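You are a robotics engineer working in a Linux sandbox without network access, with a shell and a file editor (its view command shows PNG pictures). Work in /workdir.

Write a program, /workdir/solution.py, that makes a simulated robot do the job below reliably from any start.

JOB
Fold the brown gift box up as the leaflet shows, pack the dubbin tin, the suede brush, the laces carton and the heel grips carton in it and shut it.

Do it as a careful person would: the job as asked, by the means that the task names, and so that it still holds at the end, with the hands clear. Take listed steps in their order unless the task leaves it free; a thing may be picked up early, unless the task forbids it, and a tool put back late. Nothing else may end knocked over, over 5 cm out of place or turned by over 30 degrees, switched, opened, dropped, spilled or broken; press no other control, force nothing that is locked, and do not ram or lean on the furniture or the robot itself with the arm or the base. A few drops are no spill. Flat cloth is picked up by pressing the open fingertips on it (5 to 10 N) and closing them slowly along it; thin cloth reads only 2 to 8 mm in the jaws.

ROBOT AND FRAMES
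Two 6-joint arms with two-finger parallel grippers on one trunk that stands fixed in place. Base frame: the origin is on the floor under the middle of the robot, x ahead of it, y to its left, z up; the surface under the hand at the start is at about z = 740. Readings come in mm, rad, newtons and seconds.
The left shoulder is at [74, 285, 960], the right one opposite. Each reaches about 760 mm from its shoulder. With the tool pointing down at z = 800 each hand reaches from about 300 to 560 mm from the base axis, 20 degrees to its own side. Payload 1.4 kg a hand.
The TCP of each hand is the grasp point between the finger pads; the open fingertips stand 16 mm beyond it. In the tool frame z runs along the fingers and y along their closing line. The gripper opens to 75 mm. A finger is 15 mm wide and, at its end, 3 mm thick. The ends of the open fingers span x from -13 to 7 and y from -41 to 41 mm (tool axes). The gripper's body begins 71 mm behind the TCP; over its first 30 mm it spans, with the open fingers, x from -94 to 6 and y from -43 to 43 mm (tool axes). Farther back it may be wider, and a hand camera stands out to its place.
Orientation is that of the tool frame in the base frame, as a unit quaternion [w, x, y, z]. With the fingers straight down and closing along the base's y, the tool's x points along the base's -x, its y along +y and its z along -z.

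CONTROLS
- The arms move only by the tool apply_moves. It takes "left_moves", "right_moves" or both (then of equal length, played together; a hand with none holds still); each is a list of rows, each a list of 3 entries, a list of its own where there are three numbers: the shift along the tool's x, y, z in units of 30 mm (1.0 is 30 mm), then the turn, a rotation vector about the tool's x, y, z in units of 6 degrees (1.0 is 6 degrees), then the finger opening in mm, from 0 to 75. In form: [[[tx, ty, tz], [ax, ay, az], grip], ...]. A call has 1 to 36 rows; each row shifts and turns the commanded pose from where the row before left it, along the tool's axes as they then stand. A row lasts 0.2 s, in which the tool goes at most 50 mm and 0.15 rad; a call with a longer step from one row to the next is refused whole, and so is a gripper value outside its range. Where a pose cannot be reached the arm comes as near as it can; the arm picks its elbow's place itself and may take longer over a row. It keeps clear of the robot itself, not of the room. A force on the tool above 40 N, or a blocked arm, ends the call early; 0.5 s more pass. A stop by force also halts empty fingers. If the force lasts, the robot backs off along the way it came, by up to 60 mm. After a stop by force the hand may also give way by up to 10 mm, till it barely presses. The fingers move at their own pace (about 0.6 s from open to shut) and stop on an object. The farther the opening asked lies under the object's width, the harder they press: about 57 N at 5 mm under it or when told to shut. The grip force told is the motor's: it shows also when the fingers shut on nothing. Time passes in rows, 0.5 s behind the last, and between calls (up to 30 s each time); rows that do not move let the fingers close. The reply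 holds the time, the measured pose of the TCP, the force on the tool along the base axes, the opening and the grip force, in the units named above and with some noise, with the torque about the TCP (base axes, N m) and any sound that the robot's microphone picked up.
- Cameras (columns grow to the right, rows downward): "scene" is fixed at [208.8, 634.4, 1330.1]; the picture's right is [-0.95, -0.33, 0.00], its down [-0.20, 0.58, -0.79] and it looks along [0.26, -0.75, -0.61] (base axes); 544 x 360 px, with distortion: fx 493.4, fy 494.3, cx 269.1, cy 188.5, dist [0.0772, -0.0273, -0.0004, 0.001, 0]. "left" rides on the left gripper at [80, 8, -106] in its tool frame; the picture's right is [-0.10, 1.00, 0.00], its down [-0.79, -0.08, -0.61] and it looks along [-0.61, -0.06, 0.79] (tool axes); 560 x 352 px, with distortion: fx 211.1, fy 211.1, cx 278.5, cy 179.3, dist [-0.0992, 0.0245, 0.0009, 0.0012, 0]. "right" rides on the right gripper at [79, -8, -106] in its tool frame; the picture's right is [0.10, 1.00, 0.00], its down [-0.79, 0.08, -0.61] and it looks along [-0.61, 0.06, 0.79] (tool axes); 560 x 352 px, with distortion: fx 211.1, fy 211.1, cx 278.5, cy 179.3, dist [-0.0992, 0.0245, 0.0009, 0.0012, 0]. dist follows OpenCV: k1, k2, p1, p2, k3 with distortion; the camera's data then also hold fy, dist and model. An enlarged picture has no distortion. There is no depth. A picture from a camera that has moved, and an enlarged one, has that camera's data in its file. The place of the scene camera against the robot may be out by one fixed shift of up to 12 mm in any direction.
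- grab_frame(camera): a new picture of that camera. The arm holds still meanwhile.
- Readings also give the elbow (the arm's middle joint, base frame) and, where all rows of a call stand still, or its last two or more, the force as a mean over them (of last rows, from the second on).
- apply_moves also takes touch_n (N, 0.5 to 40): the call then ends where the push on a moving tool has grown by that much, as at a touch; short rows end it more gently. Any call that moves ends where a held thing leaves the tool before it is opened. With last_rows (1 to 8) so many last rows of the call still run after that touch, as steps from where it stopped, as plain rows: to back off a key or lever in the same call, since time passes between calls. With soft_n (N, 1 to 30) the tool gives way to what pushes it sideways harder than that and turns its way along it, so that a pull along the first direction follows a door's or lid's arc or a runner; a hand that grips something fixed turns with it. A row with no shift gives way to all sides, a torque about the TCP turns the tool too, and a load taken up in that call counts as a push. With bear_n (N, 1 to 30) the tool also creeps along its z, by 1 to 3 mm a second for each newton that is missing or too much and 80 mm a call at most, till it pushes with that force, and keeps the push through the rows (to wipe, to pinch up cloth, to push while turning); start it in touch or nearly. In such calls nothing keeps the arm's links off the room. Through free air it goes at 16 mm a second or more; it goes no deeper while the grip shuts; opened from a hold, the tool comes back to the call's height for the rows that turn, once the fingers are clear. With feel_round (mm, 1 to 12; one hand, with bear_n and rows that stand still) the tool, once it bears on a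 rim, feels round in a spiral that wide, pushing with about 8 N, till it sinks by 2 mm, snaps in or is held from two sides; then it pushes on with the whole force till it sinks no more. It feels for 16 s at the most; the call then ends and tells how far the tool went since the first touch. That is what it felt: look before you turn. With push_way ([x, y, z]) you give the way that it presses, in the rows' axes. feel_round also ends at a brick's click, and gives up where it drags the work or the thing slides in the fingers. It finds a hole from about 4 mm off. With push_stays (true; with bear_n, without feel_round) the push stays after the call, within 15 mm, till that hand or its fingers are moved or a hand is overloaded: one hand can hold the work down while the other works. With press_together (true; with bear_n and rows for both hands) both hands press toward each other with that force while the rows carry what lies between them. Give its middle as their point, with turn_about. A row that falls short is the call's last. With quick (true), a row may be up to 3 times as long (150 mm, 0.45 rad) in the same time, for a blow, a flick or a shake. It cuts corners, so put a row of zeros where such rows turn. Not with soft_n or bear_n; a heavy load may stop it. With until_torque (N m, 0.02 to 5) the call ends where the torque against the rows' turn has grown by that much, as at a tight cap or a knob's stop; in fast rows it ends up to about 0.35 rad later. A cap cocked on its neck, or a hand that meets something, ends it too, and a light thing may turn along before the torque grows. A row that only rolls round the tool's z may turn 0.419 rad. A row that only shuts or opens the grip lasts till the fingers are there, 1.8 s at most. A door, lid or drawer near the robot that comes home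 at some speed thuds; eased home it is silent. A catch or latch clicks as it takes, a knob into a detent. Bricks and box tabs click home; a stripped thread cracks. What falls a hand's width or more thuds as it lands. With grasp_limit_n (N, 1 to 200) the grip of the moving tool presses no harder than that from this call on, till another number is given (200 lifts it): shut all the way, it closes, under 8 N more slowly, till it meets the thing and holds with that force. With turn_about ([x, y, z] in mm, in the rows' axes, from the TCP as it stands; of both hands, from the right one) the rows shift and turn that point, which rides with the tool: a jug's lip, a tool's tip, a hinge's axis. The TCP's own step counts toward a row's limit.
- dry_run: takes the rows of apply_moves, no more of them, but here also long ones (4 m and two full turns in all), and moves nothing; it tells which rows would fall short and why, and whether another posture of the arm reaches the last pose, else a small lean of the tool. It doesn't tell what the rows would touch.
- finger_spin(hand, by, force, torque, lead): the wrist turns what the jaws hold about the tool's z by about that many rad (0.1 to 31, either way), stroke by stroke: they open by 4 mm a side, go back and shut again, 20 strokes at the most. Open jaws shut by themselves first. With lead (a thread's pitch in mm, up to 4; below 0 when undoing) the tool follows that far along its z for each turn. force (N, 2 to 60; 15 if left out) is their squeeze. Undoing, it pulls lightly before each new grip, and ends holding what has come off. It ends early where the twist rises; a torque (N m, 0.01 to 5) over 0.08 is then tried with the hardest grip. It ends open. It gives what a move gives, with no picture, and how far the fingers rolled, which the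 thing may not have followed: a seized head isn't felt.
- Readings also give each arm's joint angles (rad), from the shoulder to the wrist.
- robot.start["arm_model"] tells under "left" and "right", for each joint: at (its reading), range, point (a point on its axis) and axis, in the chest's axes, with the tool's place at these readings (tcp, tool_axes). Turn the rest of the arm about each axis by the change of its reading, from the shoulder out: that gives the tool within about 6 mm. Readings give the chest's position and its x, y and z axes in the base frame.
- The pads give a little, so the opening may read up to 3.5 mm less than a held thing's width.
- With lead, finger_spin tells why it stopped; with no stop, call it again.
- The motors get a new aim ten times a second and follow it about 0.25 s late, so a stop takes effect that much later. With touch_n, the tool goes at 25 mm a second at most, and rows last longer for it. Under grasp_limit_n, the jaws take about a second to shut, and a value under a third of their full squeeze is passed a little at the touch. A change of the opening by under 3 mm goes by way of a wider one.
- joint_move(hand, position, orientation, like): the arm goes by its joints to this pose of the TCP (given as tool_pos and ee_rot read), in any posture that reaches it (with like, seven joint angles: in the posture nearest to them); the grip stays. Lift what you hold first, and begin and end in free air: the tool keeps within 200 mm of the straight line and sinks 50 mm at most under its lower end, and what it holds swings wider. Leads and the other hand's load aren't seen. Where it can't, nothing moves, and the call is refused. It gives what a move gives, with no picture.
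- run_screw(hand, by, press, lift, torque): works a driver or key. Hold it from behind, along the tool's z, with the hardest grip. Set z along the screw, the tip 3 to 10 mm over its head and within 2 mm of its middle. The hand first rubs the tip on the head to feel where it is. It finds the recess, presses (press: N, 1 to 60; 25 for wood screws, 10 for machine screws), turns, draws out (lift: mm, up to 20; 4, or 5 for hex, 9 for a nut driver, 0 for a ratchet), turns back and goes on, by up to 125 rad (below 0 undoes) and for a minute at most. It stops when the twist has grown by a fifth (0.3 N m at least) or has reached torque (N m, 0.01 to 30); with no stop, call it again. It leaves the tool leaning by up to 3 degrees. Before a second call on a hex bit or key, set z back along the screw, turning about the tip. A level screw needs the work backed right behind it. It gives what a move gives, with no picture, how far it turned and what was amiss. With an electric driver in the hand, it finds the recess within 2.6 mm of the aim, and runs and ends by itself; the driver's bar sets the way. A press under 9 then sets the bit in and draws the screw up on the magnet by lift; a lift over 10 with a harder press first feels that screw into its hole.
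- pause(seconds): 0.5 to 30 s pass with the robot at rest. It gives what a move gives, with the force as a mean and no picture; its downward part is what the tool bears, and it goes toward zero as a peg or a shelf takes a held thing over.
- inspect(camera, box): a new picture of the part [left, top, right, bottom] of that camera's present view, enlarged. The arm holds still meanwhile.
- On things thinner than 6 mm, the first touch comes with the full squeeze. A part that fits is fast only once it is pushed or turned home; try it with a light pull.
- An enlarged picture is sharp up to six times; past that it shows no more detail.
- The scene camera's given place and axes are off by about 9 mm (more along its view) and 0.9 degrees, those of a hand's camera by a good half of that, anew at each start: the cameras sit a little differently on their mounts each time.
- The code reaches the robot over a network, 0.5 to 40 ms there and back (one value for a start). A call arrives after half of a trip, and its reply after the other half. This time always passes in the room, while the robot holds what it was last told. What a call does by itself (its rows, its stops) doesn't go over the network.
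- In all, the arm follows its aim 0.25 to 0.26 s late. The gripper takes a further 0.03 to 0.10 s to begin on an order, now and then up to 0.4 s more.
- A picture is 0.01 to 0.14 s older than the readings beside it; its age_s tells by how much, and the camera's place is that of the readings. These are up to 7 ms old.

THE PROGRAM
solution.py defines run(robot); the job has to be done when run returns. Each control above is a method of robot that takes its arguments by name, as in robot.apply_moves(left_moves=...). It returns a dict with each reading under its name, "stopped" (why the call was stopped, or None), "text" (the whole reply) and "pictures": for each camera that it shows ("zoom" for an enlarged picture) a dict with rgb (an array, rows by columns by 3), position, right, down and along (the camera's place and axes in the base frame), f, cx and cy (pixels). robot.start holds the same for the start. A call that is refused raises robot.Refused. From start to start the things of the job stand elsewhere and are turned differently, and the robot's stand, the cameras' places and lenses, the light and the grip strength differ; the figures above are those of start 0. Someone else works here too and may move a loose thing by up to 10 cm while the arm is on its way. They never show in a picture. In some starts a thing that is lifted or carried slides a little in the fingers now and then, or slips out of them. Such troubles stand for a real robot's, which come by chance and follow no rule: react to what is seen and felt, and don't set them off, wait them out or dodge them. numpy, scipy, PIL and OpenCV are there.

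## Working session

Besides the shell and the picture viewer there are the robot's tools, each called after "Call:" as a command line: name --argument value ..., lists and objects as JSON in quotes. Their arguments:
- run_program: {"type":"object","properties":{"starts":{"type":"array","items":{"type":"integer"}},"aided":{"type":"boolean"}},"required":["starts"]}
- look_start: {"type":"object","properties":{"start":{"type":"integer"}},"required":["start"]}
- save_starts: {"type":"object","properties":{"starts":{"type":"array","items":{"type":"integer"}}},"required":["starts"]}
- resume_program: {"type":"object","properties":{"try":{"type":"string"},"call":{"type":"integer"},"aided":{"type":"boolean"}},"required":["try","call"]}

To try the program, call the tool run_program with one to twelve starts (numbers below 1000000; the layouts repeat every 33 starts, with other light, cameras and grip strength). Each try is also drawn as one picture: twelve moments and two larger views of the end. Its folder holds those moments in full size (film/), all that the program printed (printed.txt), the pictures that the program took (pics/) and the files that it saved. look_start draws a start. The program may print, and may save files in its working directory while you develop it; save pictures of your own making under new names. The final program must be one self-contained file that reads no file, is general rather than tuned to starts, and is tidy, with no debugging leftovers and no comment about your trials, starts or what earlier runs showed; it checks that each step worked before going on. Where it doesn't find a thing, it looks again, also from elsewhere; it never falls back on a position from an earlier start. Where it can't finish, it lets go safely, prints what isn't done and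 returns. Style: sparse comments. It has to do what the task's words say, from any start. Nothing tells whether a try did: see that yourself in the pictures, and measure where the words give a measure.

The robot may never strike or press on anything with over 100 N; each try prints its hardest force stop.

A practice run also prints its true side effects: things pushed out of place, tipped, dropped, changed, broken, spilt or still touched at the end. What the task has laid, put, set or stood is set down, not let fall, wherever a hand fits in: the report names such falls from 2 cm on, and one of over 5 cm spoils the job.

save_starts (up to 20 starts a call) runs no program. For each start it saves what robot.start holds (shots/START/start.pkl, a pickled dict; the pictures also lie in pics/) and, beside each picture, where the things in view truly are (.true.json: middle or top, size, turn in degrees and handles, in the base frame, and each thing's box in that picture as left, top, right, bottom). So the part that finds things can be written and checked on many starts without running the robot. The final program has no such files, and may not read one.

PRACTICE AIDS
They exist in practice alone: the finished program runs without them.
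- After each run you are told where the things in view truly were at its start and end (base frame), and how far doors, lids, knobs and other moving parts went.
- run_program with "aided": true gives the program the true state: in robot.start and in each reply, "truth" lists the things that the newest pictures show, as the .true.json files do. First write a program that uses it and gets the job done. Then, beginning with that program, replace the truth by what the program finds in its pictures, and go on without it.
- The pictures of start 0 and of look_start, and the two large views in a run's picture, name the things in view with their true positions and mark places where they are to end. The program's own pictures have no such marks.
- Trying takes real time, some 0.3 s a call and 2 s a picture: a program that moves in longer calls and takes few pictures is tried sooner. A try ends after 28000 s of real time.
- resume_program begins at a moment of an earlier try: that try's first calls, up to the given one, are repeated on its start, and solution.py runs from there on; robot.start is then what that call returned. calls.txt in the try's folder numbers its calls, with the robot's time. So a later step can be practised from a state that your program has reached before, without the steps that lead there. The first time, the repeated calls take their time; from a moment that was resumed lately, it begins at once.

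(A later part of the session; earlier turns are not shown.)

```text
truly, at the start (base frame, mm): brown gift box middle [374.0, -16.0, 741.0], turned -101.0 degrees; dubbin tin middle [414.0, 164.0, 751.0], turned 20.0 degrees; brown gift box inside top [375.0, -17.0, 743.0], turned -101.0 degrees; suede brush middle [327.0, 238.0, 753.0], turned -69.0 degrees; laces carton middle [480.0, -366.0, 749.0], turned -13.0 degrees; heel grips carton middle [410.0, -285.0, 749.0], turned -114.0 degrees; brown gift box right side middle [350.0, -137.0, 741.0], turned to 0.0 degrees (shut 90.0, open 0.0); brown gift box left front ear middle [307.0, 122.0, 741.0], turned to -0.0 degrees (shut 90.0, open 0.0); brown gift box right front ear middle [261.0, -120.0, 741.0], turned to -0.0 degrees (shut 90.0, open 0.0); brown gift box right back ear middle [437.0, -154.0, 741.0], turned to 0.0 degrees (shut 90.0, open 0.0); brown gift box left side middle [397.0, 105.0, 741.0], turned to 0.0 degrees (shut 90.0, open 0.0); brown gift box front wall middle [286.0, 1.0, 741.0], turned to -0.0 degrees (shut 90.0, open 0.0); brown gift box wall top middle [261.0, 5.0, 741.0], turned to -0.0 degrees (shut 90.0, open 0.0); brown gift box inner wall middle [238.0, 10.0, 741.0], turned to 0.0 degrees (shut 90.0, open 0.0); brown gift box left back ear middle [484.0, 87.0, 741.0], turned to 0.0 degrees (shut 90.0, open 0.0); brown gift box right lid wing middle [525.0, -161.0, 741.0], turned to 0.0 degrees (shut 90.0, open 0.0)
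truly, at the end (base frame, mm): brown gift box middle [404.0, 7.0, 741.0], turned 168.0 degrees; dubbin tin middle [419.0, 246.0, 751.0], turned 21.0 degrees; brown gift box inside top [403.0, 6.0, 743.0], turned 168.0 degrees; suede brush middle [483.0, 255.0, 753.0], turned -91.0 degrees; laces carton middle [480.0, -366.0, 749.0], turned -13.0 degrees; heel grips carton middle [387.0, -323.0, 749.0], turned 179.0 degrees; brown gift box wall top middle [417.0, 70.0, 785.0], turned to 90.4 degrees (shut 90.0, open 0.0); brown gift box left side middle [503.0, -14.0, 763.0], turned to 89.1 degrees (shut 90.0, open 0.0); brown gift box inner wall middle [416.0, 67.0, 763.0], turned to 88.7 degrees (shut 90.0, open 0.0); brown gift box left front ear middle [490.0, 55.0, 763.0], turned to 89.5 degrees (shut 90.0, open 0.0); brown gift box front wall middle [418.0, 74.0, 763.0], turned to 89.3 degrees (shut 90.0, open 0.0); brown gift box left back ear middle [465.0, -77.0, 763.0], turned to 78.3 degrees (shut 90.0, open 0.0); brown gift box back wall middle [385.0, -80.0, 744.0], turned to 7.7 degrees (shut 90.0, open 0.0); brown gift box right front ear middle [344.0, 86.0, 763.0], turned to 89.5 degrees (shut 90.0, open 0.0); brown gift box right back ear middle [314.0, -42.0, 763.0], turned to 83.8 degrees (shut 90.0, open 0.0); brown gift box right side middle [304.0, 29.0, 763.0], turned to 89.1 degrees (shut 90.0, open 0.0)
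truly, parts that move: brown gift box right side turns from 90 (shut) to 0 (open) degrees: 0 at the start, 0 to 140.1 on the way, 89.1 at the end; brown gift box left front ear turns from 90 (shut) to 0 (open) degrees: -0 at the start, -11.9 to 139.8 on the way, 89.5 at the end; brown gift box right front ear turns from 90 (shut) to 0 (open) degrees: -0 at the start, -12.1 to 141.7 on the way, 89.5 at the end; brown gift box right back ear turns from 90 (shut) to 0 (open) degrees: 0 at the start, -12.1 to 142.5 on the way, 83.8 at the end; brown gift box left side turns from 90 (shut) to 0 (open) degrees: 0 at the start, 0 to 140 on the way, 89.1 at the end; brown gift box front wall turns from 90 (shut) to 0 (open) degrees: -0 at the start, -1.8 to 92.6 on the way, 89.3 at the end; brown gift box wall top turns from 90 (shut) to 0 (open) degrees: -0 at the start, -0.4 to 98.8 on the way, 90.4 at the end; brown gift box inner wall turns from 90 (shut) to 0 (open) degrees: 0 at the start, 0 to 108.2 on the way, 88.7 at the end
TROUBLE in fold-back-wall-up 595 Trouble('gave up')

start 97: the program ran to its end; ended at 1373 s after 786 calls; force stops 0; side effects: gift lid is still touched; gift right dust is still touched; picture: runs/081_start97/film.png
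truly, at the start (base frame, mm): brown gift box middle [424.0, -169.0, 741.0], turned -121.0 degrees; dubbin tin middle [429.0, 171.0, 751.0], turned -45.0 degrees; brown gift box inside top [425.0, -170.0, 743.0], turned -121.0 degrees; suede brush middle [436.0, 85.0, 753.0], turned 176.0 degrees; laces carton middle [327.0, -486.0, 749.0], turned -23.0 degrees; heel grips carton middle [435.0, -456.0, 749.0], turned 135.0 degrees; brown gift box right side middle [361.0, -275.0, 741.0], turned to 0.0 degrees (shut 90.0, open 0.0); brown gift box right front ear middle [283.0, -229.0, 741.0], turned to -0.0 degrees (shut 90.0, open 0.0); brown gift box inner wall middle [305.0, -99.0, 741.0], turned to 0.0 degrees (shut 90.0, open 0.0); brown gift box right back ear middle [437.0, -320.0, 741.0], turned to 0.0 degrees (shut 90.0, open 0.0); brown gift box wall top middle [326.0, -111.0, 741.0], turned to -0.0 degrees (shut 90.0, open 0.0); brown gift box front wall middle [347.0, -124.0, 741.0], turned to -0.0 degrees (shut 90.0, open 0.0); brown gift box left front ear middle [408.0, -17.0, 741.0], turned to -0.0 degrees (shut 90.0, open 0.0); brown gift box back wall middle [501.0, -215.0, 741.0], turned to -0.0 degrees (shut 90.0, open 0.0); brown gift box right lid wing middle [518.0, -356.0, 741.0], turned to 0.0 degrees (shut 90.0, open 0.0); brown gift box left side middle [487.0, -64.0, 741.0], turned to 0.0 degrees (shut 90.0, open 0.0)
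truly, at the end (base frame, mm): brown gift box middle [427.0, -39.0, 742.0], turned 169.0 degrees; dubbin tin middle [429.0, 171.0, 751.0], turned -45.0 degrees; brown gift box inside top [426.0, -40.0, 743.0], turned 169.0 degrees; suede brush middle [336.0, 165.0, 753.0], turned 179.0 degrees; laces carton middle [327.0, -486.0, 749.0], turned -23.0 degrees; heel grips carton middle [435.0, -456.0, 749.0], turned 135.0 degrees; brown gift box right lid wing middle [286.0, -190.0, 752.0], turned to 43.9 degrees (shut 90.0, open 0.0); brown gift box lid middle [393.0, -209.0, 741.0], turned to 0.1 degrees (shut 90.0, open 0.0); brown gift box right back ear middle [338.0, -89.0, 763.0], turned to 84.0 degrees (shut 90.0, open 0.0); brown gift box back wall middle [409.0, -126.0, 741.0], turned to -0.1 degrees (shut 90.0, open 0.0); brown gift box lid flap middle [378.0, -287.0, 742.0], turned to 0.5 degrees (shut 90.0, open 0.0); skate wheel middle [342.0, 277.0, 776.0], turned 0.0 degrees; skate wheel middle [342.0, 357.0, 776.0], turned 0.0 degrees; brown gift box right side middle [327.0, -19.0, 763.0], turned to 89.1 degrees (shut 90.0, open 0.0); brown gift box left lid wing middle [488.0, -230.0, 758.0], turned to 88.8 degrees (shut 90.0, open 0.0); brown gift box left back ear middle [490.0, -120.0, 763.0], turned to 82.8 degrees (shut 90.0, open 0.0)
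truly, parts that move: brown gift box right side turns from 90 (shut) to 0 (open) degrees: 0 at the start, 0 to 137.5 on the way, 89.1 at the end; brown gift box right front ear turns from 90 (shut) to 0 (open) degrees: -0 at the start, -6.4 to 144.5 on the way, 89.5 at the end; brown gift box inner wall turns from 90 (shut) to 0 (open) degrees: 0 at the start, 0 to 110.1 on the way, 88.3 at the end; brown gift box right back ear turns from 90 (shut) to 0 (open) degrees: 0 at the start, -6.4 to 142.6 on the way, 84 at the end; brown gift box wall top turns from 90 (shut) to 0 (open) degrees: -0 at the start, -0.2 to 97.1 on the way, 90.7 at the end; brown gift box front wall turns from 90 (shut) to 0 (open) degrees: -0 at the start, -1.6 to 95.8 on the way, 89.3 at the end; brown gift box left front ear turns from 90 (shut) to 0 (open) degrees: -0 at the start, -6.8 to 120 on the way, 89.5 at the end; brown gift box back wall turns from 90 (shut) to 0 (open) degrees: -0 at the start, -0.6 to 0.5 on the way, -0.1 at the end
TROUBLE in fold-right-wing-up 783 RuntimeError('time')
```

```bash
cd /workdir && cp -r src src_v5 && cat rr.sh; for s in 84 86 88 89 90 93 94 95 96 97; do echo "== $s"; grep -E "CKPT|TROUBLE" runs/081_start$s/dev.txt | sed -e 's/CKPT //; s/ call / /' | cut -c1-170 | tr '\n' ';' | sed 's/fold-//g'; echo; done
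```

```text
# rr.sh pattern [grep -v regex] [width]
cd /workdir; for d in $(ls -d runs/$1*); do echo "== $d"; grep -vE "${2:-^\$}" $d/dev.txt | sed -E 's/ at \[[^]]*\]//; s/ +/ /g' | cut -c1-${3:-150}; done
== 84
find-things 12;sides-up 127;TROUBLE 210 Trouble('the left hand falls short') ['place_box2257', 'shift_box1789', 'travel1631'];TROUBLE 219 Trouble('the left hand falls short') ['place_box2257', 'shift_box1789', 'travel1631'];TROUBLE 241 Trouble('stopped in row 5 (left hand): the force on the tool passed its limit at 40 N (the readings are from a ['place_box2257', 'shift_box1798', 'do1640'];TROUBLE 273 Lost('the box does not look as it should') ['place_box2257', 'shift_box1790', 'look1694'];turn-box 305;left-front-ear-in 323;right-front-ear-in 341;right-back-ear-in 357;left-back-ear-in 375;TROUBLE 418 Trouble('stopped in row 11 (left hand): the arm was blocked (hand on something outside); the commanded pose is ['fold_front_wall2018', 'fold_front1991', 'roll;roll-front-wall-over 462;left-wing-up 539;right-wing-up 572;flap-up 618;TROUBLE 637 Trouble('the right hand falls short') ['fold_back2033', 'do1640', 'play357'];TROUBLE 653 Trouble('the right hand falls short') ['fold_back2033', 'do1640', 'play357'];TROUBLE 660 Trouble('no way to reach the back') ['fold_back2027', 'take_places1854'];TROUBLE 667 Trouble('no way to reach the back') ['fold_back2027', 'take_places1854'];TROUBLE 674 Trouble('no way to reach the back') ['fold_back2027', 'take_places1854'];
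== 86
find-things 12;sides-up 163;TROUBLE 213 Trouble('the left hand falls short') ['place_box2257', 'shift_box1789', 'travel1631'];TROUBLE 225 Trouble('the left hand falls short') ['place_box2257', 'shift_box1792', 'settle437'];turn-box 270;left-front-ear-in 288;right-front-ear-in 305;right-back-ear-in 323;left-back-ear-in 341;roll-front-wall-over 407;left-wing-up 496;right-wing-up 541;flap-up 572;back-wall-up 594;pack-laces-carton 621;pack-heel-grips-carton 644;pack-suede-brush 671;pack-dubbin-tin 699;shut-lid 736;
== 88
find-things 20;sides-up 165;TROUBLE 224 Trouble('the left hand falls short') ['place_box2257', 'shift_box1792', 'settle437'];TROUBLE 233 Trouble('the left hand falls short') ['place_box2257', 'shift_box1791', 'do1640'];TROUBLE 245 Trouble('the left hand falls short') ['place_box2257', 'shift_box1792', 'settle437'];TROUBLE 257 Trouble('the left hand falls short') ['place_box2257', 'shift_box1792', 'settle437'];TROUBLE 269 Trouble('the left hand falls short') ['place_box2257', 'shift_box1792', 'settle437'];
== 89
find-things 12;sides-up 163;turn-box 198;left-front-ear-in 214;right-front-ear-in 231;right-back-ear-in 249;left-back-ear-in 267;TROUBLE 308 Trouble('stopped in row 11 (left hand): the arm was blocked (hand on something outside); the commanded pose is ['fold_front_wall2018', 'fold_front1991', 'roll;roll-front-wall-over 355;left-wing-up 416;right-wing-up 449;flap-up 493;back-wall-up 518;pack-laces-carton 548;pack-heel-grips-carton 577;pack-suede-brush 604;pack-dubbin-tin 629;TROUBLE 666 Trouble('the lid has sprung open') ['shut2239'];TROUBLE 673 Lost('the box does not look as it should') ['shut2237', 'lower_lid2167', 'look1694'];TROUBLE 696 Trouble('the box is not to be seen') ['recover2280', 'find_box1684'];TROUBLE 704 Lost('the box does not look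 as it should') ['shut2237', 'lower_lid2167', 'look1694'];TROUBLE 727 Trouble('the box is not to be seen') ['recover2280', 'find_box1684'];
== 90
find-things 12;sides-up 154;turn-box 252;left-front-ear-in 270;right-front-ear-in 288;right-back-ear-in 305;left-back-ear-in 323;TROUBLE 381 Trouble('stopped in row 11 (left hand): the arm was blocked (hand on something outside); the commanded pose is ['fold_front_wall2018', 'fold_front1991', 'roll;roll-front-wall-over 424;left-wing-up 500;right-wing-up 574;flap-up 619;TROUBLE 662 Trouble('the back wall does not come up') ['fold_back2041'];TROUBLE 679 Trouble('no way to reach the back') ['fold_back2027', 'take_places1854'];TROUBLE 684 Trouble('no way to reach the back') ['fold_back2027', 'take_places1854'];
== 93
find-things 12;sides-up 196;turn-box 295;left-front-ear-in 312;right-front-ear-in 327;right-back-ear-in 345;left-back-ear-in 361;TROUBLE 405 Trouble('stopped in row 11 (left hand): the arm was blocked (hand on something outside); the commanded pose is ['fold_front_wall2018', 'fold_front1991', 'roll;TROUBLE 431 Trouble('stopped in row 11 (left hand): the arm was blocked (hand on something outside); the commanded pose is ['fold_front_wall2018', 'fold_front1991', 'roll;TROUBLE 456 Lost('the box does not look as it should') ['fold_front_wall2018', 'fold_front1982', 'look1694'];roll-front-wall-over 505;TROUBLE 577 Trouble("the ('wing', 1) does not come up") ['<lambda>2268', 'fold_up1928'];left-wing-up 628;right-wing-up 674;flap-up 705;
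== 94
find-things 12;sides-up 132;TROUBLE 231 Trouble('the left hand falls short') ['place_box2257', 'shift_box1789', 'travel1631'];TROUBLE 241 Trouble('the left hand falls short') ['place_box2257', 'shift_box1792', 'settle437'];turn-box 257;left-front-ear-in 272;right-front-ear-in 290;right-back-ear-in 305;left-back-ear-in 323;TROUBLE 367 Trouble('stopped in row 11 (left hand): the arm was blocked (hand on something outside); the commanded pose is ['fold_front_wall2018', 'fold_front1991', 'roll;roll-front-wall-over 419;left-wing-up 463;right-wing-up 496;flap-up 528;TROUBLE 546 Trouble('the right hand falls short') ['fold_back2033', 'do1640', 'play357'];TROUBLE 553 Trouble('no way to reach the back') ['fold_back2027', 'take_places1854'];TROUBLE 560 Trouble('no way to reach the back') ['fold_back2027', 'take_places1854'];TROUBLE 567 Trouble('no way to reach the back') ['fold_back2027', 'take_places1854'];TROUBLE 572 Trouble('no way to reach the back') ['fold_back2027', 'take_places1854'];
== 95
find-things 12;sides-up 156;turn-box 290;left-front-ear-in 306;right-front-ear-in 324;right-back-ear-in 341;left-back-ear-in 359;roll-front-wall-over 425;left-wing-up 506;right-wing-up 552;flap-up 597;back-wall-up 622;pack-laces-carton 645;pack-heel-grips-carton 672;pack-suede-brush 706;pack-dubbin-tin 733;
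== 96
find-things 16;sides-up 148;turn-box 230;left-front-ear-in 245;right-front-ear-in 263;right-back-ear-in 281;left-back-ear-in 296;TROUBLE 338 Trouble('stopped in row 11 (left hand): the arm was blocked (hand on something outside); the commanded pose is ['fold_front_wall2018', 'fold_front1991', 'roll;roll-front-wall-over 382;left-wing-up 456;right-wing-up 489;flap-up 532;TROUBLE 570 Trouble('the right hand falls short') ['fold_back2033', 'do1640', 'play357'];TROUBLE 577 Trouble('no way to reach the back') ['fold_back2027', 'take_places1854'];TROUBLE 584 Trouble('no way to reach the back') ['fold_back2027', 'take_places1854'];TROUBLE 589 Trouble('no way to reach the back') ['fold_back2027', 'take_places1854'];TROUBLE 594 Trouble('no way to reach the back') ['fold_back2027', 'take_places1854'];
== 97
find-things 12;TROUBLE 96 Trouble('the right hand cannot reach') ['fold_sides2253', 'fold_side2247', 'fold_up1922'];TROUBLE 206 Trouble("the ('side', 1) does not come up") ['fold_sides2253', 'fold_side2247', 'fold_up1928'];sides-up 244;turn-box 310;left-front-ear-in 328;right-front-ear-in 343;right-back-ear-in 361;left-back-ear-in 379;TROUBLE 434 Trouble('stopped in row 9 (left hand): the arm was blocked (hand on something outside); the commanded pose is  ['fold_front_wall2018', 'fold_front1991', 'roll;TROUBLE 460 Trouble('stopped in row 9 (left hand): the arm was blocked (hand on something outside); the commanded pose is  ['fold_front_wall2018', 'fold_front1991', 'roll;TROUBLE 485 Trouble('stopped in row 10 (left hand): the arm was blocked (hand on something outside); the commanded pose is ['fold_front_wall2018', 'fold_front1991', 'roll;roll-front-wall-over 533;TROUBLE 604 Trouble("the ('wing', 1) does not come up") ['<lambda>2268', 'fold_up1928'];TROUBLE 679 Trouble("the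 ('wing', 1) does not come up") ['<lambda>2268', 'fold_up1928'];TROUBLE 763 Trouble("the ('wing', 1) does not come up") ['<lambda>2268', 'fold_up1928'];left-wing-up 771;
```

```bash
cd /workdir && cat src/motion.py src/plan.py
```

```text
# ---------------------------------------------------------------- motion

STIFF = vec(80, 80, 80, 10, 10, 10)                 # N m / rad
STICK = np.radians([0.3, 1.15, 1.0, 1.5, 1.4, 1.7])  # lag of each joint behind its aim, from friction
TIP = 16.0


class Trouble(Exception):
    pass


def jacobian(hand, q, point):
    s = SIDE[hand]
    axes = (-s * EZ, EY, EY, EY, s * EX, s * EZ)
    return np.array([np.cross(F[:3, :3] @ a, point - F[:3, 3]) for F, a in zip(arm_frames(hand, q), axes)]).T


def strain(hand, q, step):
    """How far the joints' aims have to lead for the step's force, and how far the tool's would; it counts as blocked at 150."""
    if not step.force.any():
        return 0 * q, 0.0
    J = jacobian(hand, q, move_pts(step.T, step.at))
    turns = J.T @ step.force / 1000 / STIFF
    lead = np.linalg.norm(J @ turns)
    return turns * min(1, 118 / lead), lead


class Step:
    """One row: the tool's true pose, the opening, and the force that the tool is to exert at a point of it."""

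    def __init__(self, T, grip, force=(0, 0, 0), at=(0, 0, TIP)):
        self.T, self.grip, self.force, self.at = T, float(grip), np.array(force, float), np.array(at, float)

    def moved(self, T):
        return Step(T @ self.T, self.grip, T[:3, :3] @ self.force, self.at)

    def slack(self, lift=0.0):
        return Step(pose(p=lift * EZ) @ self.T, self.grip, at=self.at)

    def toward(self, other, t):
        return Step(blend(self.T, other.T, t), self.grip + t * (other.grip - self.grip),
                    self.force + t * (other.force - self.force), self.at + t * (other.at - self.at))


class Arm:
    def __init__(self, hand, reading):
        self.hand = hand
        self.offset = np.zeros(6)  # true joint angles less the read ones
        self.mount, self.mount_quality = None, 0.0
        self.update(reading)
        self.resync(75)
        self.travel = np.zeros(6)
        self.aim, self.sure = self.read.copy(), True  # the commanded pose, and whether it is known for sure

    def resync(self, grip):
        """Makes the pose that the tool has got to its goal."""
        self.q_goal, self.goal = self.q.copy(), Step(self.true(), grip)
        self.way, self.trim = np.zeros(6), np.zeros(6)

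    def update(self, r):
        h = self.hand
        w, x, y, z = r[h + "_ee_rot"]
        self.q = np.array(r[h + "_joint angles"])[[0, 1, 3, 4, 5, 6]]
        self.read = pose(Rotation.from_quat([x, y, z, w]).as_matrix(), r[h + "_tool_pos"])
        self.q += joints_for(h, self.read)[0] - self.q if abs(joints_for(h, self.read)[0] - self.q).max() < 0.02 else 0
        self.width = r[h + "_gripper_width"]
        self.force = np.array(r[h + "_ft_force"])

    def true(self):
        return arm_frames(self.hand, self.q + self.offset)[-1]

    def set_offset(self, offset):
        self.offset = offset
        self.goal = Step(arm_frames(self.hand, self.q_goal + offset)[-1], self.goal.grip, self.goal.force, self.goal.at)

    def room(self, T):
        """How far the joints stay from their limits at a true pose of the tool."""
        q, room = joints_for(self.hand, T)
        q = q - self.offset
        return min(room + 0.05, (q - LOW).min(), (HIGH - q).min())

    def aim_for(self, step):
        """The pose to command so that friction and the wanted force leave the tool at the step's pose."""
        q = joints_for(self.hand, step.T)[0] - self.offset
        self.way = np.clip(self.way + (q - self.q_goal) / math.radians(0.12), -1, 1)
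        self.travel += abs(q - self.q_goal)
        self.trim *= np.exp(-abs(q - self.q_goal) / math.radians(8))
        self.q_goal, self.goal = q, step
        q = q + STICK * self.way + self.trim + strain(self.hand, q + self.offset, step)[0]
        return arm_frames(self.hand, np.clip(q, LOW + 0.01, HIGH - 0.01))[-1]


class Rig:
    def __init__(self, robot):
        self.robot = robot
        self.arm = {h: Arm(h, robot.start) for h in HANDS}
        self.last = robot.start
        self.clicks, self.lost_at = 0, None

    def note(self, reading):
        self.last = reading
        self.clicks += str(reading.get("heard")).count("click")
        for arm in self.arm.values():
            arm.update(reading)
            if reading["stopped"]:
                arm.aim, arm.sure = arm.read.copy(), False

    def play(self, left=None, right=None, **options):
        paths = {h: p for h, p in (("left", left), ("right", right)) if p}
        count = max(len(p) for p in paths.values())
        for h, path in paths.items():
            if min(self.arm[h].room(s.T) for s in path) < -0.005:
                raise Trouble(f"the {h} hand cannot reach")
        pressing = max(np.linalg.norm(s.force) for p in paths.values() for s in p) > 15
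        aims = {h: [(self.arm[h].aim_for(s), s.grip) for s in p + p[-1:] * (count - len(p))] for h, p in paths.items()}
        self.follow(aims, options, 2 * pressing)

    def follow(self, aims, options, again=0, stride=48):
        """Sends the hands through their lists of (aim, opening). Goes on where the card springs from the fingers,
        and again times more gently where friction adds up with an intended press to a stop."""
        count = len(next(iter(aims.values())))
        both = {h: aims.get(h, [(arm.aim, arm.goal.grip)] * count) for h, arm in self.arm.items()}
        rows, origin = {h: [] for h in aims}, []
        for k in range(count):
            parts = max(math.ceil(max(d / stride, a / 8.3, 0.01)) for d, a in (gap(self.arm[h].aim, aims[h][k][0]) for h in aims))
            origin += [k] * parts
            for h in aims:
                arm, first, (aim, grip) = self.arm[h], self.arm[h].aim, aims[h][k]
                for i in range(parts):
                    T = blend(first, aim, (i + 1) / parts)
                    D, arm.aim = inv(arm.aim) @ T, T
                    rows[h].append([(D[:3, 3] / 30).round(7).tolist(), (np.degrees(logr(D[:3, :3])) / 6).round(7).tolist(), min(max(grip, 0), 75)])
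        for k in range(0, len(origin), 36):
            self.note(self.robot.apply_moves(**{h + "_moves": r[k:k + 36] for h, r in rows.items()}, **options))
            why = self.last["stopped"]
            why and print("   STOP", self.robot.n, why[:75])  #dev
            slipped = why and "left the tool" in why
            if slipped or why and "force" in why and again > 0:
                self.lost_at = {h: arm.true() for h, arm in self.arm.items()}
                row = re.search(r"row (\d+)", why)
                done = origin[min(k + (int(row.group(1)) if row else 36), len(origin) - 1)]
                return self.follow({h: a[done:] for h, a in both.items()}, options, again - (not slipped), stride if slipped else 16)
            if why:
                raise Trouble(why)
            for h, short in re.findall(r"(left|right) hand out of reach[^:]*: row ([\d, ]*\d)", self.last["text"]):
                print("   SHORT", self.robot.n, h, short, len(origin), re.findall(r"out of reach.*?\((.*)", self.last["text"])[0][:70])  #dev
                self.arm[h].sure = False
                if k + int(short.split(",")[-1]) == len(origin):
                    self.arm[h].aim = self.arm[h].read.copy()
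                    raise Trouble(f"the {h} hand falls short")

    def realign(self, hand):
        """In free air: commands the aim outright where a stop has left doubt about it."""
        arm = self.arm[hand]
        if not arm.sure:
            x, y, z, w = Rotation.from_matrix(arm.aim[:3, :3]).as_quat().tolist()
            with suppress(self.robot.Refused):
                self.note(self.robot.joint_move(hand=hand, position=arm.aim[:3, 3].tolist(), orientation=[w, x, y, z],
                                                like=self.last[hand + "_joint angles"]))
                arm.sure = not self.last["stopped"]

    def line(self, hand, *steps, speed=30.0, turn=6.0):
        """Rows from the arm's present goal through the steps."""
        out, a = [], self.arm[hand].goal
        for b in steps:
            d, ang = gap(a.T, b.T)
            n = math.ceil(max(d / speed, ang / turn, np.linalg.norm(b.force - a.force) / 4, 1))
            out += [a.toward(b, (i + 1) / n) for i in range(n)]
            a = b
        return out

    def go(self, hand, *steps, **pace):
        return self.play(**{hand: self.line(hand, *steps, **pace)})

    def grip(self, hand, width, limit):
        arm = self.arm[hand]
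        arm.goal = Step(arm.goal.T, width, arm.goal.force, arm.goal.at)
        self.follow({hand: [(arm.aim, float(width))]}, {"grasp_limit_n": limit})

    def wait(self, seconds):
        self.note(self.robot.pause(seconds=seconds))
        if self.last["stopped"]:
            raise Trouble(self.last["stopped"])

    def settle(self, hand, within=0.8, tries=3):
        """In free air: takes out what the joints have fallen short of the goal."""
        arm = self.arm[hand]
        for _ in range(tries):
            if np.linalg.norm(move_pts(arm.true(), arm.goal.at) - move_pts(arm.goal.T, arm.goal.at)) < within:
                return
            miss = arm.q_goal - arm.q
            far = abs(miss) > np.radians([0.05, 0.05, 0.05, 0.12, 0.12, 0.3])
            turned = far & (miss * arm.way < 0)
            arm.trim = np.where(turned, -(arm.trim + miss), np.where(far, arm.trim + miss, arm.trim))
            arm.way = np.where(far, np.sign(miss), arm.way)
            self.play(**{hand: [arm.goal]})


# ---------------------------------------------------------------- room to move

# Balls (x, y, z, radius) on a finger, on the tool, on the wrist and on the forearm.
FINGER = np.array([(x, thick / 2, z, thick / 2) for z, thick, slant, count in (
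    (14.5, 3, -4, 2), (5, 5, -13, 2), (-5, 7, -21, 3), (-16, 10, -28, 3), (-27, 14, -35, 3), (-39, 19, -45, 4), (-54, 24, -60, 4))
                   for x in np.linspace(slant + thick / 2, 6 - thick / 2, count)])
ON_TOOL = np.array([(x, y, -82, 13) for x in (-84, -57, -30, -4) for y in (-38, 0, 38)]
                   + [(-44, 0, z, 32) for z in (-115, -140, -166)]
                   + [(10, 0, -120, 10), (35, 0, -120, 10), (60, 0, -120, 10), (88, 0, -116, 22)], float)
ON_WRIST = np.array([(45, 0, -74, 33), (75, 0, -74, 33), (0, 0, -37, 36), (0, 0, 0, 44)], float)
ON_FOREARM = np.array([(245 * t, 0, 60 * t, 38) for t in (0, 0.2, 0.4, 0.6, 0.8)], float)
RADII = np.r_[FINGER[:, 3], FINGER[:, 3], ON_TOOL[:, 3], ON_WRIST[:, 3], ON_FOREARM[:, 3]]
ON_FINGER = np.arange(len(RADII)) < 2 * len(FINGER)
ON_CAMERA = np.r_[np.zeros(2 * len(FINGER)), ON_TOOL[:, 0] > 0, np.zeros(len(ON_WRIST) + len(ON_FOREARM))] > 0
BOUNDS = np.array([(*o.min(0), 0, *o.max(0), CARD) for o in OUTLINES]).reshape(-1, 2, 3)


def hull(hand, q, grip):
    frames = arm_frames(hand, q)
    finger = FINGER[:, :3] + (0, grip / 2, 0)
    return np.r_[move_pts(frames[-1], np.r_[finger, finger * (1, -1, 1), ON_TOOL[:, :3]]),
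                 move_pts(frames[3], ON_WRIST[:, :3]), move_pts(frames[2], ON_FOREARM[:, :3])]


def hull_at(hand, step):
    return hull(hand, joints_for(hand, step.T)[0], step.grip)


def apart(A, B):
    """The least gap between any of the hulls A and the hull B."""
    return (cdist(np.reshape(A, (-1, 3)), B).reshape(-1, len(RADII), len(RADII)) - RADII[:, None] - RADII).min()


def from_trunk(P):
    return np.where(P[:, 2] < 1000, P[:, 0] - RADII - np.where(ON_CAMERA, 158, 169), 99).min()


class Room:
    """What stands in the way of an arm: card, blocks (pose, corners), the table and the trunk."""

    def __init__(self, box, angles, blocks):
        card = list(zip(box @ all_panel_poses(angles), BOUNDS))
        self.frames = np.array([inv(T) for T, _ in card + blocks])
        self.bounds = np.array([b for _, b in card + blocks], float)
        self.lying = [k for k, (T, b) in enumerate(card) if move_pts(T, b)[:, 2].max() < TABLE + 6]

    def distances(self, P):
        local = P @ self.frames[:, :3, :3].transpose(0, 2, 1) + self.frames[:, None, :3, 3]
        out = np.maximum(self.bounds[:, None, 0] - local, local - self.bounds[:, None, 1])
        return np.linalg.norm(np.maximum(out, 0), axis=2) + np.minimum(out.max(2), 0)

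    def clearance(self, P, touching=None):
        """With touching, a list of panels, the fingers may touch these and whatever lies on the table."""
        d = self.distances(P) - RADII
        level = P[:, 2] - TABLE - RADII
        if touching is not None:
            d[np.ix_(self.lying + [NAMES.index(n) for n in touching], ON_FINGER)], level[ON_FINGER] = 99, 99
        return min(d.min(), level.min(), from_trunk(P))


class Trial:
    """Steps tried out on the model: merit is above 0 if the arm can do them, and grows with the room to spare."""

    def __init__(self, arm, steps, room, touching, least=3):
        hand, joints = arm.hand, []
        self.merit = 10.0
        for step in steps:
            self.merit = min(self.merit, math.degrees(arm.room(step.T)) - 2)
            if self.merit <= 0:
                return
        for step in steps:
            q = joints_for(hand, step.T)[0]
            turns, lead = strain(hand, q, step)
            aim = q + turns
            joints.append((q, aim, step.grip))
            self.merit = min(self.merit, math.degrees(np.minimum(aim - arm.offset - LOW, HIGH - aim + arm.offset).min()) - 1,
                             2 * (23 - math.degrees(abs(turns).max())), (150 - lead) / 4)
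            if self.merit <= 0:
                return
        self.true = np.array([hull(hand, q, grip) for q, _, grip in joints])
        self.aimed = np.array([hull(hand, aim - arm.offset, grip) for _, aim, grip in joints])
        self.merit = min(self.merit, *(room.clearance(P, touching) - least for P in self.true), *map(from_trunk, self.aimed))

    def beside(self, other):
        """The same for these steps while the other arm stands at its first."""
        return min(apart(self.true, other.true[0]) - 12, apart(self.aimed, other.aimed[0]) - 24,
                   apart(self.aimed, other.true[0]) - 4)


def raised(hand, T, lift):
    """That much higher, and drawn in toward the shoulder if it has to be."""
    inward = unit((vec(60, 300 * SIDE[hand], 0) - T[:3, 3]) * (1, 1, 0))
    for back in range(0, 80, 10):
        out = pose(p=lift * EZ + back * inward) @ T
        if joints_for(hand, out)[1] > 0.03:
            break
    return out


def by_joints(hand, a, b, degrees=5.0):
    qa, qb = joints_for(hand, a.T)[0], joints_for(hand, b.T)[0]
    n = math.ceil(max(np.degrees(abs(qb - qa) / (0.8, 1, 1, 1.4, 1.4, 1.6)).max() / degrees, 1))
    return [Step(arm_frames(hand, qa + (qb - qa) * (i + 1) / n)[-1], b.grip, at=b.at) for i in range(n - 1)] + [b]


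def detours(hand, a, b):
    """Steps to pass on the way from a to b: the plainest first, then ever wilder ones."""
    def lifted(step, up):
        return [Step(raised(hand, step.T, up), b.grip)] if up else []

    for up, down in ((0, 0), (40, 0), (0, 40), (40, 40), (80, 40), (40, 80), (80, 80), (120, 120), (160, 160)):
        yield lifted(a, up) + lifted(b, down)
    rng = np.random.default_rng(0)
    qa, qb = joints_for(hand, a.T)[0], joints_for(hand, b.T)[0]
    for k in range(500):
        wild = min(0.3 + k / 200, 1)
        vias = [pose(p=wild * rng.uniform((-110, -110, 0), (110, 110, 220))) @ arm_frames(hand, qa + t * (qb - qa))[-1]
                for t in np.sort(np.clip(rng.uniform(-0.4, 1.4, 2), 0, 1))]
        yield lifted(a, rng.choice((0, 25, 60))) + [Step(raised(hand, T, 0), b.grip) for T in vias] + lifted(b, rng.choice((0, 25, 60)))


def rest_step(hand):
    return Step(pose(DOWN, (270, 290 * SIDE[hand], 900)), 75)
```

```bash
cd /workdir && for s in 88 94; do echo == $s; awk '/CKPT fold-sides-up/{p=1} /CKPT turn-box/{p=0} p' runs/081_start$s/dev.txt | grep -E "shift|look|TROUBLE|trouble" | sed -E 's/ +/ /g' | cut -c1-150 | head -24; done; sed -n '218,226p' runs/081_start88/calls.txt | cut -c1-200
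```

```text
== 88
193 look left ok q=0.42 n=205 d[2, 7]+1 box[429, -96, 741]y-32t0 Rs=82
193 look right ok q=0.59 n=189 d[2, 7]+1 box[429, -96, 741]y-32t0 Rs=82
shift left [ -30. -101.5 1.5] -1 20 [435. 10. -98.]
222 look left ok q=0.49 n=242 d[2, 7]+1 box[429, -96, 741]y-32t0 Rs=82 Ls=82
TROUBLE 224 Trouble('the left hand falls short') ['place_box2257', 'shift_box1792', 'settle437']
225 trouble at [ -32.7 -101.7 48.2] err [-2.7 -0.2 26.7] F [-1. 2.3 1.9] w 40.0 0.0 box[429, -96, 741]y-32t0 Rs=82 Ls=82
shift left [ 0. -101.5 1.5] -1 30 [435. 10. -98.]
232 look left ok q=0.51 n=203 d[1, 8]+1 box[429, -96, 741]y-32t0 Rs=82 Ls=82
TROUBLE 233 Trouble('the left hand falls short') ['place_box2257', 'shift_box1791', 'do1640']
234 trouble at [ 0.1 -99. 34.6] err [ 0.1 2.5 13.1] F [-0.3 -0.5 4.5] w 40.0 0.1 box[429, -96, 741]y-32t0 Rs=82 Ls=82
shift left [ -30. -101.5 1.5] -1 20 [435. 10. -98.]
243 look left ok q=0.49 n=241 d[1, 6]+1 box[429, -96, 741]y-32t0 Rs=82 Ls=82
TROUBLE 245 Trouble('the left hand falls short') ['place_box2257', 'shift_box1792', 'settle437']
246 trouble at [ -32.1 -104. 37.3] err [-2.1 -2.5 15.8] F [ 4.2 -3.3 1.4] w 40.0 0.0 box[429, -96, 741]y-32t0 Rs=82 Ls=82
shift left [ 0. -101.5 1.5] -1 30 [435. 10. -98.]
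255 look left ok q=0.51 n=202 d[-1, 6]+1 box[429, -96, 741]y-32t0 Rs=82 Ls=82
TROUBLE 257 Trouble('the left hand falls short') ['place_box2257', 'shift_box1792', 'settle437']
258 trouble at [ 3.9 -97.8 44. ] err [ 3.9 3.7 22.5] F [ 1.3 -0.5 4.1] w 40.0 0.0 box[429, -96, 741]y-32t0 Rs=82 Ls=82
shift left [ -30. -101.5 1.5] -1 20 [435. 10. -98.]
267 look left ok q=0.49 n=242 d[-1, 5]+1 box[429, -96, 741]y-32t0 Rs=82 Ls=82
TROUBLE 269 Trouble('the left hand falls short') ['place_box2257', 'shift_box1792', 'settle437']
270 trouble at [ -34.3 -103.5 38. ] err [-4.3 -2. 16.5] F [-5.5 2.5 -0.4] w 40.0 0.0 box[429, -96, 741]y-32t0 Rs=82 Ls=82
== 94
162 look left ok q=0.52 n=167 d[-8, 2]-1 box[334, -40, 741]y-4t0 Rs=82 Lbe=1 Ls=84
162 look right ok q=0.39 n=92 d[-7, 1]-1 box[334, -40, 741]y-4t0 Rs=82 Lbe=1 Ls=84
shift left [ 0. -101.5 1.5] -1 10 [400. 10. -98.]
TROUBLE 231 Trouble('the left hand falls short') ['place_box2257', 'shift_box1789', 'travel1631']
232 trouble at [ 0.4 -95.1 70.6] err [ 0.4 6.4 -0.9] F [-9.5 12.5 -0.8] w 40.3 0.0 box[334, -40, 741]y-4t0 Rs=82 Ls=84
shift left [ 30. -101.5 1.5] -1 20 [400. 10. -98.]
239 look left ok q=0.49 n=203 d[-3, -2]-1 box[334, -40, 741]y-4t0 Rs=82 Ls=84
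TROUBLE 241 Trouble('the left hand falls short') ['place_box2257', 'shift_box1792', 'settle437']
242 trouble at [ 27.6 -97.7 54. ] err [-2.4 3.8 32.5] F [-0.4 1.5 2.3] w 40.3 0.0 box[334, -40, 741]y-4t0 Rs=82 Ls=84
shift left [ 0. 101.5 1.5] 1 30 [400. 10. -98.]
249 look left ok q=0.44 n=208 d[-2, 1]-0 box[334, -40, 741]y-4t0 Ls=84 Lbe=1 Lfe=1 Rs=82
256 look left ok q=0.44 n=214 d[0, -2]-1 box[403, 16, 742]y262t0 Ls=84 Lbe=1 Lfe=1
218 402.2 s apply_moves
219 402.2 s grab_frame
220 407.7 s apply_moves
221 411.7 s apply_moves
222 411.7 s grab_frame
223 412.9 s apply_moves
224 413.6 s apply_moves
225 413.7 s grab_frame
226 415.0 s apply_moves
```

```bash
cd /workdir && grep -h SHORT runs/081_start*/dev.txt | cut -c1-140 | awk '{ $2=""; print }' | sed -E 's/ +/ /g' | head -50; cat dev.py | head -60
```

```text
SHORT left 16 16 row 16: the arm would meet the other arm; short by 19.0 mm and 0.07 ra
SHORT right 1 3 row 1: the arm would meet the other arm; short by 4.0 mm and 0.017 rad
SHORT left 1 1 row 1: the arm would meet the other arm; short by 49.0 mm and 0.035 ra
SHORT left 1 2 row 1: the arm would meet the other arm; short by 14.0 mm and 0.017 ra
SHORT left 2 3 row 2: the arm would meet the other arm; short by 4.0 mm and 0.0 rad)
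SHORT left 1 2 row 1: the arm would meet the other arm; short by 26.0 mm and 0.035 ra
SHORT left 1 2 row 1: the arm would meet the other arm; short by 26.0 mm and 0.035 ra
SHORT left 1 2 row 1: the arm would meet the other arm; short by 25.0 mm and 0.035 ra
SHORT left 2 32 row 2: the arm would meet the other arm; short by 32.0 mm and 0.052 ra
SHORT left 8 9 row 8: the arm would meet the other arm; short by 30.0 mm and 0.105 ra
SHORT left 2 15 row 2: joint 5, 6 at its end (1 is at the shoulder); short by 11.0 mm
SHORT right 34 70 row 34: the arm would meet the other arm; short by 4.0 mm and 0.0 rad)
SHORT left 1 4 row 1: the arm would meet the other arm; short by 44.0 mm and 0.087 ra
SHORT left 1 11 row 1: the arm would meet the other arm; short by 25.0 mm and 0.017 ra
SHORT right 35 71 row 35: the arm would meet the other arm; short by 5.0 mm and 0.0 rad)
SHORT left 1 5 row 1: the arm would meet the other arm; short by 31.0 mm and 0.07 rad
SHORT left 1 11 row 1: the arm would meet the other arm; short by 26.0 mm and 0.017 ra
SHORT left 16 16 row 16: the arm would meet the other arm; short by 11.0 mm and 0.017 r
SHORT left 1 4 row 1: the arm would meet the other arm; short by 18.0 mm and 0.122 ra
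SHORT left 1 3 row 1: the arm would meet the other arm; short by 28.0 mm and 0.035 ra
SHORT left 2 2 row 2: the arm would meet the other arm; short by 21.0 mm and 0.07 rad
SHORT left 1 3 row 1: the arm would meet the other arm; short by 4.0 mm and 0.0 rad)
SHORT left 1 1 row 1: the arm would meet the other arm; short by 25.0 mm and 0.035 ra
SHORT left 4 4 row 4: the arm would meet the other arm; short by 12.0 mm and 0.017 ra
SHORT left 3 4 row 3: the arm would meet the other arm; short by 11.0 mm and 0.0 rad)
SHORT left 1 1 row 1: the arm would meet the other arm; short by 16.0 mm and 0.035 ra
SHORT left 3 4 row 3: the arm would meet the other arm; short by 8.0 mm and 0.0 rad)
SHORT left 1 1 row 1: the arm would meet the other arm; short by 24.0 mm and 0.035 ra
SHORT left 3 4 row 3: the arm would meet the other arm; short by 13.0 mm and 0.017 ra
SHORT left 1 1 row 1: the arm would meet the other arm; short by 20.0 mm and 0.035 ra
SHORT right 29 69 row 29: the arm would meet the other arm; short by 5.0 mm and 0.0 rad)
SHORT left 13 13 row 13: the arm would meet the other arm; short by 10.0 mm and 0.0 rad
SHORT left 1 3 row 1: the arm would meet the other arm; short by 6.0 mm and 0.0 rad)
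SHORT left 1 1 row 1: the arm would meet the other arm; short by 31.0 mm and 0.07 rad
SHORT right 35 71 row 35: the arm would meet the other arm; short by 4.0 mm and 0.0 rad)
SHORT left 1 4 row 1: the arm would meet the other arm; short by 39.0 mm and 0.087 ra
SHORT left 1 11 row 1: the arm would meet the other arm; short by 26.0 mm and 0.017 ra
SHORT left 1 11 row 1: the arm would meet the other arm; short by 27.0 mm and 0.052 ra
SHORT left 1 11 row 1: the arm would meet the other arm; short by 5.0 mm and 0.017 rad
SHORT right 31 69 row 31: the arm would meet the other arm; short by 7.0 mm and 0.0 rad)
SHORT right 27 68 row 27: the arm would meet the other arm; short by 5.0 mm and 0.0 rad)
SHORT right 31 67 row 31: the arm would meet the other arm; short by 6.0 mm and 0.0 rad)
SHORT left 1 4 row 1: the arm would meet the other arm; short by 39.0 mm and 0.087 ra
SHORT left 1 11 row 1: the arm would meet the other arm; short by 24.0 mm and 0.017 ra
SHORT right 1 3 row 1: the arm would meet the other arm; short by 6.0 mm and 0.035 rad
"""Development harness: logs every call."""
import pickle, atexit, time
import numpy as np
np.set_printoptions(precision=1,suppress=True,linewidth=170)
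class Logged:
    def __init__(s,robot):
        s.r=robot; s.start=robot.start; s.Refused=robot.Refused; s.log=[('start',{},robot.start,None)]; s.extra=None; s.n=0; s.n0=0; s.meta={}
    def __getattr__(s,name):
        f=getattr(s.r,name)
        def call(**kw):
            s.n+=1
            r=f(**kw)
            s.log.append((name,kw,r,s.extra() if s.extra else None)); return r
        return call
    def save(s): pickle.dump([('skip',{},{},None)]*s.n0+s.log,open('log.pkl','wb')); pickle.dump(s.meta,open('meta.pkl','wb'))
def true_box(truth,pose,rot,EZ):
    b=[t for t in truth if t['name']=='brown gift box']
    if not b: return None
    b=b[0]
    return pose(rot(EZ,b['yaw']+90),(b['centre'][0],b['centre'][1],740))
SHORT={'left side':'Ls','right side':'Rs','left front ear':'Lfe','right front ear':'Rfe','left back ear':'Lbe','right back ear':'Rbe','front wall':'fw','wall top':'wt','inner wall':'iw','back wall':'bw','lid':'lid','lid flap':'flap','left lid wing':'Lw','right lid wing':'Rw'}
def tsum(r):
    out=[]
    for t in r.get('truth') or []:
        n=t['name']
        if n=='brown gift box': out.append(f"box{[int(x) for x in t['centre']]}y{t['yaw']+90:.0f}t{t['tilt']}")
        elif n.startswith('brown') and 'now' in t and abs(t['now'])>0.5: out.append(f"{SHORT[n[15:]]}={t['now']:.0f}")
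    return ' '.join(out)
```

```bash
cd /workdir && for s in 84 86 90 96; do echo == $s; awk '/CKPT fold-flap-up/{p=1} /CKPT fold-back-wall/{p=0} p' runs/081_start$s/dev.txt | grep -E "way|look|TROUBLE|swept|SHORT|STOP" | sed -E 's/ +/ /g; s/(Ls|Rs|Lfe|Rfe|Lbe|Rbe|fw|wt|iw|Lw|Rw)=[-0-9]+ ?//g' | cut -c1-170 | head -16; done
```

```text
== 84
way back right 5.8 {'flip': -1, 'lean': 0, 'last': np.float64(102.0)} [-12. 40. 3.] [ 0.4 0. -0.9]
620 look right ok q=0.44 n=319 d[-2, 2]-0 box[413, -30, 742]y261t0 flap=56 
628 swept at [189.6 -39.7 115.4] err [-7.1 0.3 0.3] F [ 2.3 0.1 -4.1] w 59.6 1.1 box[413, -30, 741]y261t0 flap=66 lid=28 bw=18
631 look right ok q=0.42 n=273 d[-1, 3]-0 box[413, -30, 741]y261t0 flap=57 bw=5 
 SHORT 637 right 34 70 row 34: the arm would meet the other arm; short by 4.0 mm and 0.0 rad)
TROUBLE 637 Trouble('the right hand falls short') ['fold_back2033', 'do1640', 'play357']
 SHORT 639 left 1 4 row 1: the arm would meet the other arm; short by 44.0 mm and 0.087 ra
 SHORT 640 left 1 11 row 1: the arm would meet the other arm; short by 25.0 mm and 0.017 ra
way back right -0.1 {'flip': -1, 'lean': 10, 'last': np.float64(112.86812156870555)} [ 3. 40. 3.] [ 0.5 0. -0.8]
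646 look right ok q=0.47 n=282 d[-2, 2]+0 box[413, -31, 741]y260t0 flap=52 bw=5 lid=27
 SHORT 653 right 35 71 row 35: the arm would meet the other arm; short by 5.0 mm and 0.0 rad)
TROUBLE 653 Trouble('the right hand falls short') ['fold_back2033', 'do1640', 'play357']
 SHORT 655 left 1 5 row 1: the arm would meet the other arm; short by 31.0 mm and 0.07 rad
 SHORT 656 left 1 11 row 1: the arm would meet the other arm; short by 26.0 mm and 0.017 ra
TROUBLE 660 Trouble('no way to reach the back') ['fold_back2027', 'take_places1854']
 STOP 662 stopped in row 4 (left hand): the force on the tool passed its limit at 42 
== 86
way back right 2.8 {'flip': -1, 'lean': 0, 'last': np.float64(102.0)} [ 3. 40. 3.] [ 0.5 0. -0.8]
574 look right ok q=0.45 n=307 d[-8, 1]-0 box[394, -8, 742]y261t0 flap=53 
579 swept at [189.5 -42.1 119.6] err [-7.1 -2.1 4.5] F [ 2.9 1.1 -4.7] w 60.0 0.4 box[396, -6, 744]y260t1 flap=53 lid=13 bw=31
582 look right ok q=0.44 n=251 d[-9, 1]-0 !wt~89 !iw~89 box[397, -6, 743]y260t1 flap=53 bw=12 
589 swept at [ 23. -38.7 151. ] err [0.9 1.3 0.2] F [ 9.2 -7.2 -1.1] w 60.0 0.2 box[399, -6, 741]y259t0 flap=53 bw=91 lid=22 
592 look right ok q=0.44 n=206 d[-11, 3]+0 !wt~89 !iw~89 box[400, -7, 741]y259t0 flap=53 bw=48 lid=10
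== 90
way back right 5.8 {'flip': -1, 'lean': 0, 'last': np.float64(102.0)} [-12. 40. 3.] [ 0.4 0. -0.9]
621 look right ok q=0.42 n=324 d[5, 2]-0 !Rw~96 box[395, -23, 742]y263t0 flap=59 
629 swept at [190.1 -44.8 115.2] err [-6.6 -4.8 0.1] F [ 2.9 -0. -5.7] w 59.8 0.4 box[395, -23, 741]y263t0 flap=59 lid=32 bw=17
632 look right ok q=0.42 n=263 d[5, 4]-0 !Rw~96 box[395, -24, 741]y263t0 flap=59 bw=4 lid=14
639 swept at [ -2.9 -37.4 140.8] err [-2.3 2.6 -1.1] F [ 8.3 -7.5 -0.8] w 59.7 0.0 box[395, -24, 741]y263t0 bw=3 
642 look right ok q=0.45 n=251 d[5, 4]-0 !bw~8 box[395, -25, 741]y263t0 bw=3 flap=59 
 SHORT 648 right 29 69 row 29: the arm would meet the other arm; short by 5.0 mm and 0.0 rad)
649 swept at [ -3.4 -38.6 140. ] err [21.5 1.4 12.8] F [ 8.4 -6.4 -0.3] w 59.7 0.0 box[395, -26, 741]y263t0 bw=4 
652 look right ok q=0.46 n=265 d[5, 6]-0 box[396, -27, 741]y263t0 bw=4 flap=59 
659 swept at [ -3.8 -39.6 140. ] err [22.2 0.4 13.5] F [ 7.8 -7.1 -1.2] w 59.7 0.0 box[396, -28, 741]y263t0 bw=6 
662 look right ok q=0.43 n=262 d[5, 7]-0 !bw~12 box[396, -28, 741]y263t0 bw=6 flap=59 
TROUBLE 662 Trouble('the back wall does not come up') ['fold_back2041']
671 look left ok q=0.41 n=231 d[-2, 7]+0 !bw~11 !Rw~96 box[396, -28, 741]y263t0 flap=59 bw=6 
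679 look left ok q=0.41 n=213 d[1, 9]+1 !bw~11 !lid~27 !Rw~96 box[438, -42, 741]y261t0 bw=6 flap=59 lid=32
TROUBLE 679 Trouble('no way to reach the back') ['fold_back2027', 'take_places1854']
TROUBLE 684 Trouble('no way to reach the back') ['fold_back2027', 'take_places1854']
== 96
way back right 3.4 {'flip': -1, 'lean': 0, 'last': np.float64(102.0)} [ 3. 40. 3.] [ 0.5 0. -0.8]
534 look right ok q=0.48 n=317 d[-4, 1]+0 box[399, 11, 742]y259t0 flap=55 
542 swept at [188.1 -3.4 114.1] err [-8.6 -3.4 -1. ] F [ 2.4 -0.4 -5. ] w 60.0 0.6 box[401, 12, 742]y258t0 flap=55 lid=30 bw=19 
545 look right ok q=0.45 n=246 d[-6, 3]+2 box[402, 12, 741]y257t0 flap=55 bw=6 lid=12 
 SHORT 550 right 31 69 row 31: the arm would meet the other arm; short by 7.0 mm and 0.0 rad)
551 swept at [ 14.7 -1.7 147.6] err [12.9 -1.7 4.6] F [ 7.3 -7.6 -2.2] w 60.0 0.1 box[402, 11, 741]y257t0 bw=5 
554 look right ok q=0.44 n=262 d[-5, 6]+0 !bw~12 box[403, 10, 741]y258t0 bw=5 flap=55 
 SHORT 560 right 27 68 row 27: the arm would meet the other arm; short by 5.0 mm and 0.0 rad)
561 swept at [ 18.7 -4.8 148.3] err [44.3 -4.8 21.6] F [ 6. -7. -1.5] w 60.0 0.0 box[403, 9, 741]y258t0 bw=8 
564 look right ok q=0.45 n=268 d[-3, 8]+0 !bw~13 box[403, 8, 741]y258t0 bw=8 flap=55 
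 SHORT 570 right 31 67 row 31: the arm would meet the other arm; short by 6.0 mm and 0.0 rad)
TROUBLE 570 Trouble('the right hand falls short') ['fold_back2033', 'do1640', 'play357']
 SHORT 572 left 1 4 row 1: the arm would meet the other arm; short by 39.0 mm and 0.087 ra
 SHORT 573 left 1 11 row 1: the arm would meet the other arm; short by 24.0 mm and 0.017 ra
 SHORT 576 right 1 3 row 1: the arm would meet the other arm; short by 6.0 mm and 0.035 rad
TROUBLE 577 Trouble('no way to reach the back') ['fold_back2027', 'take_places1854']
```

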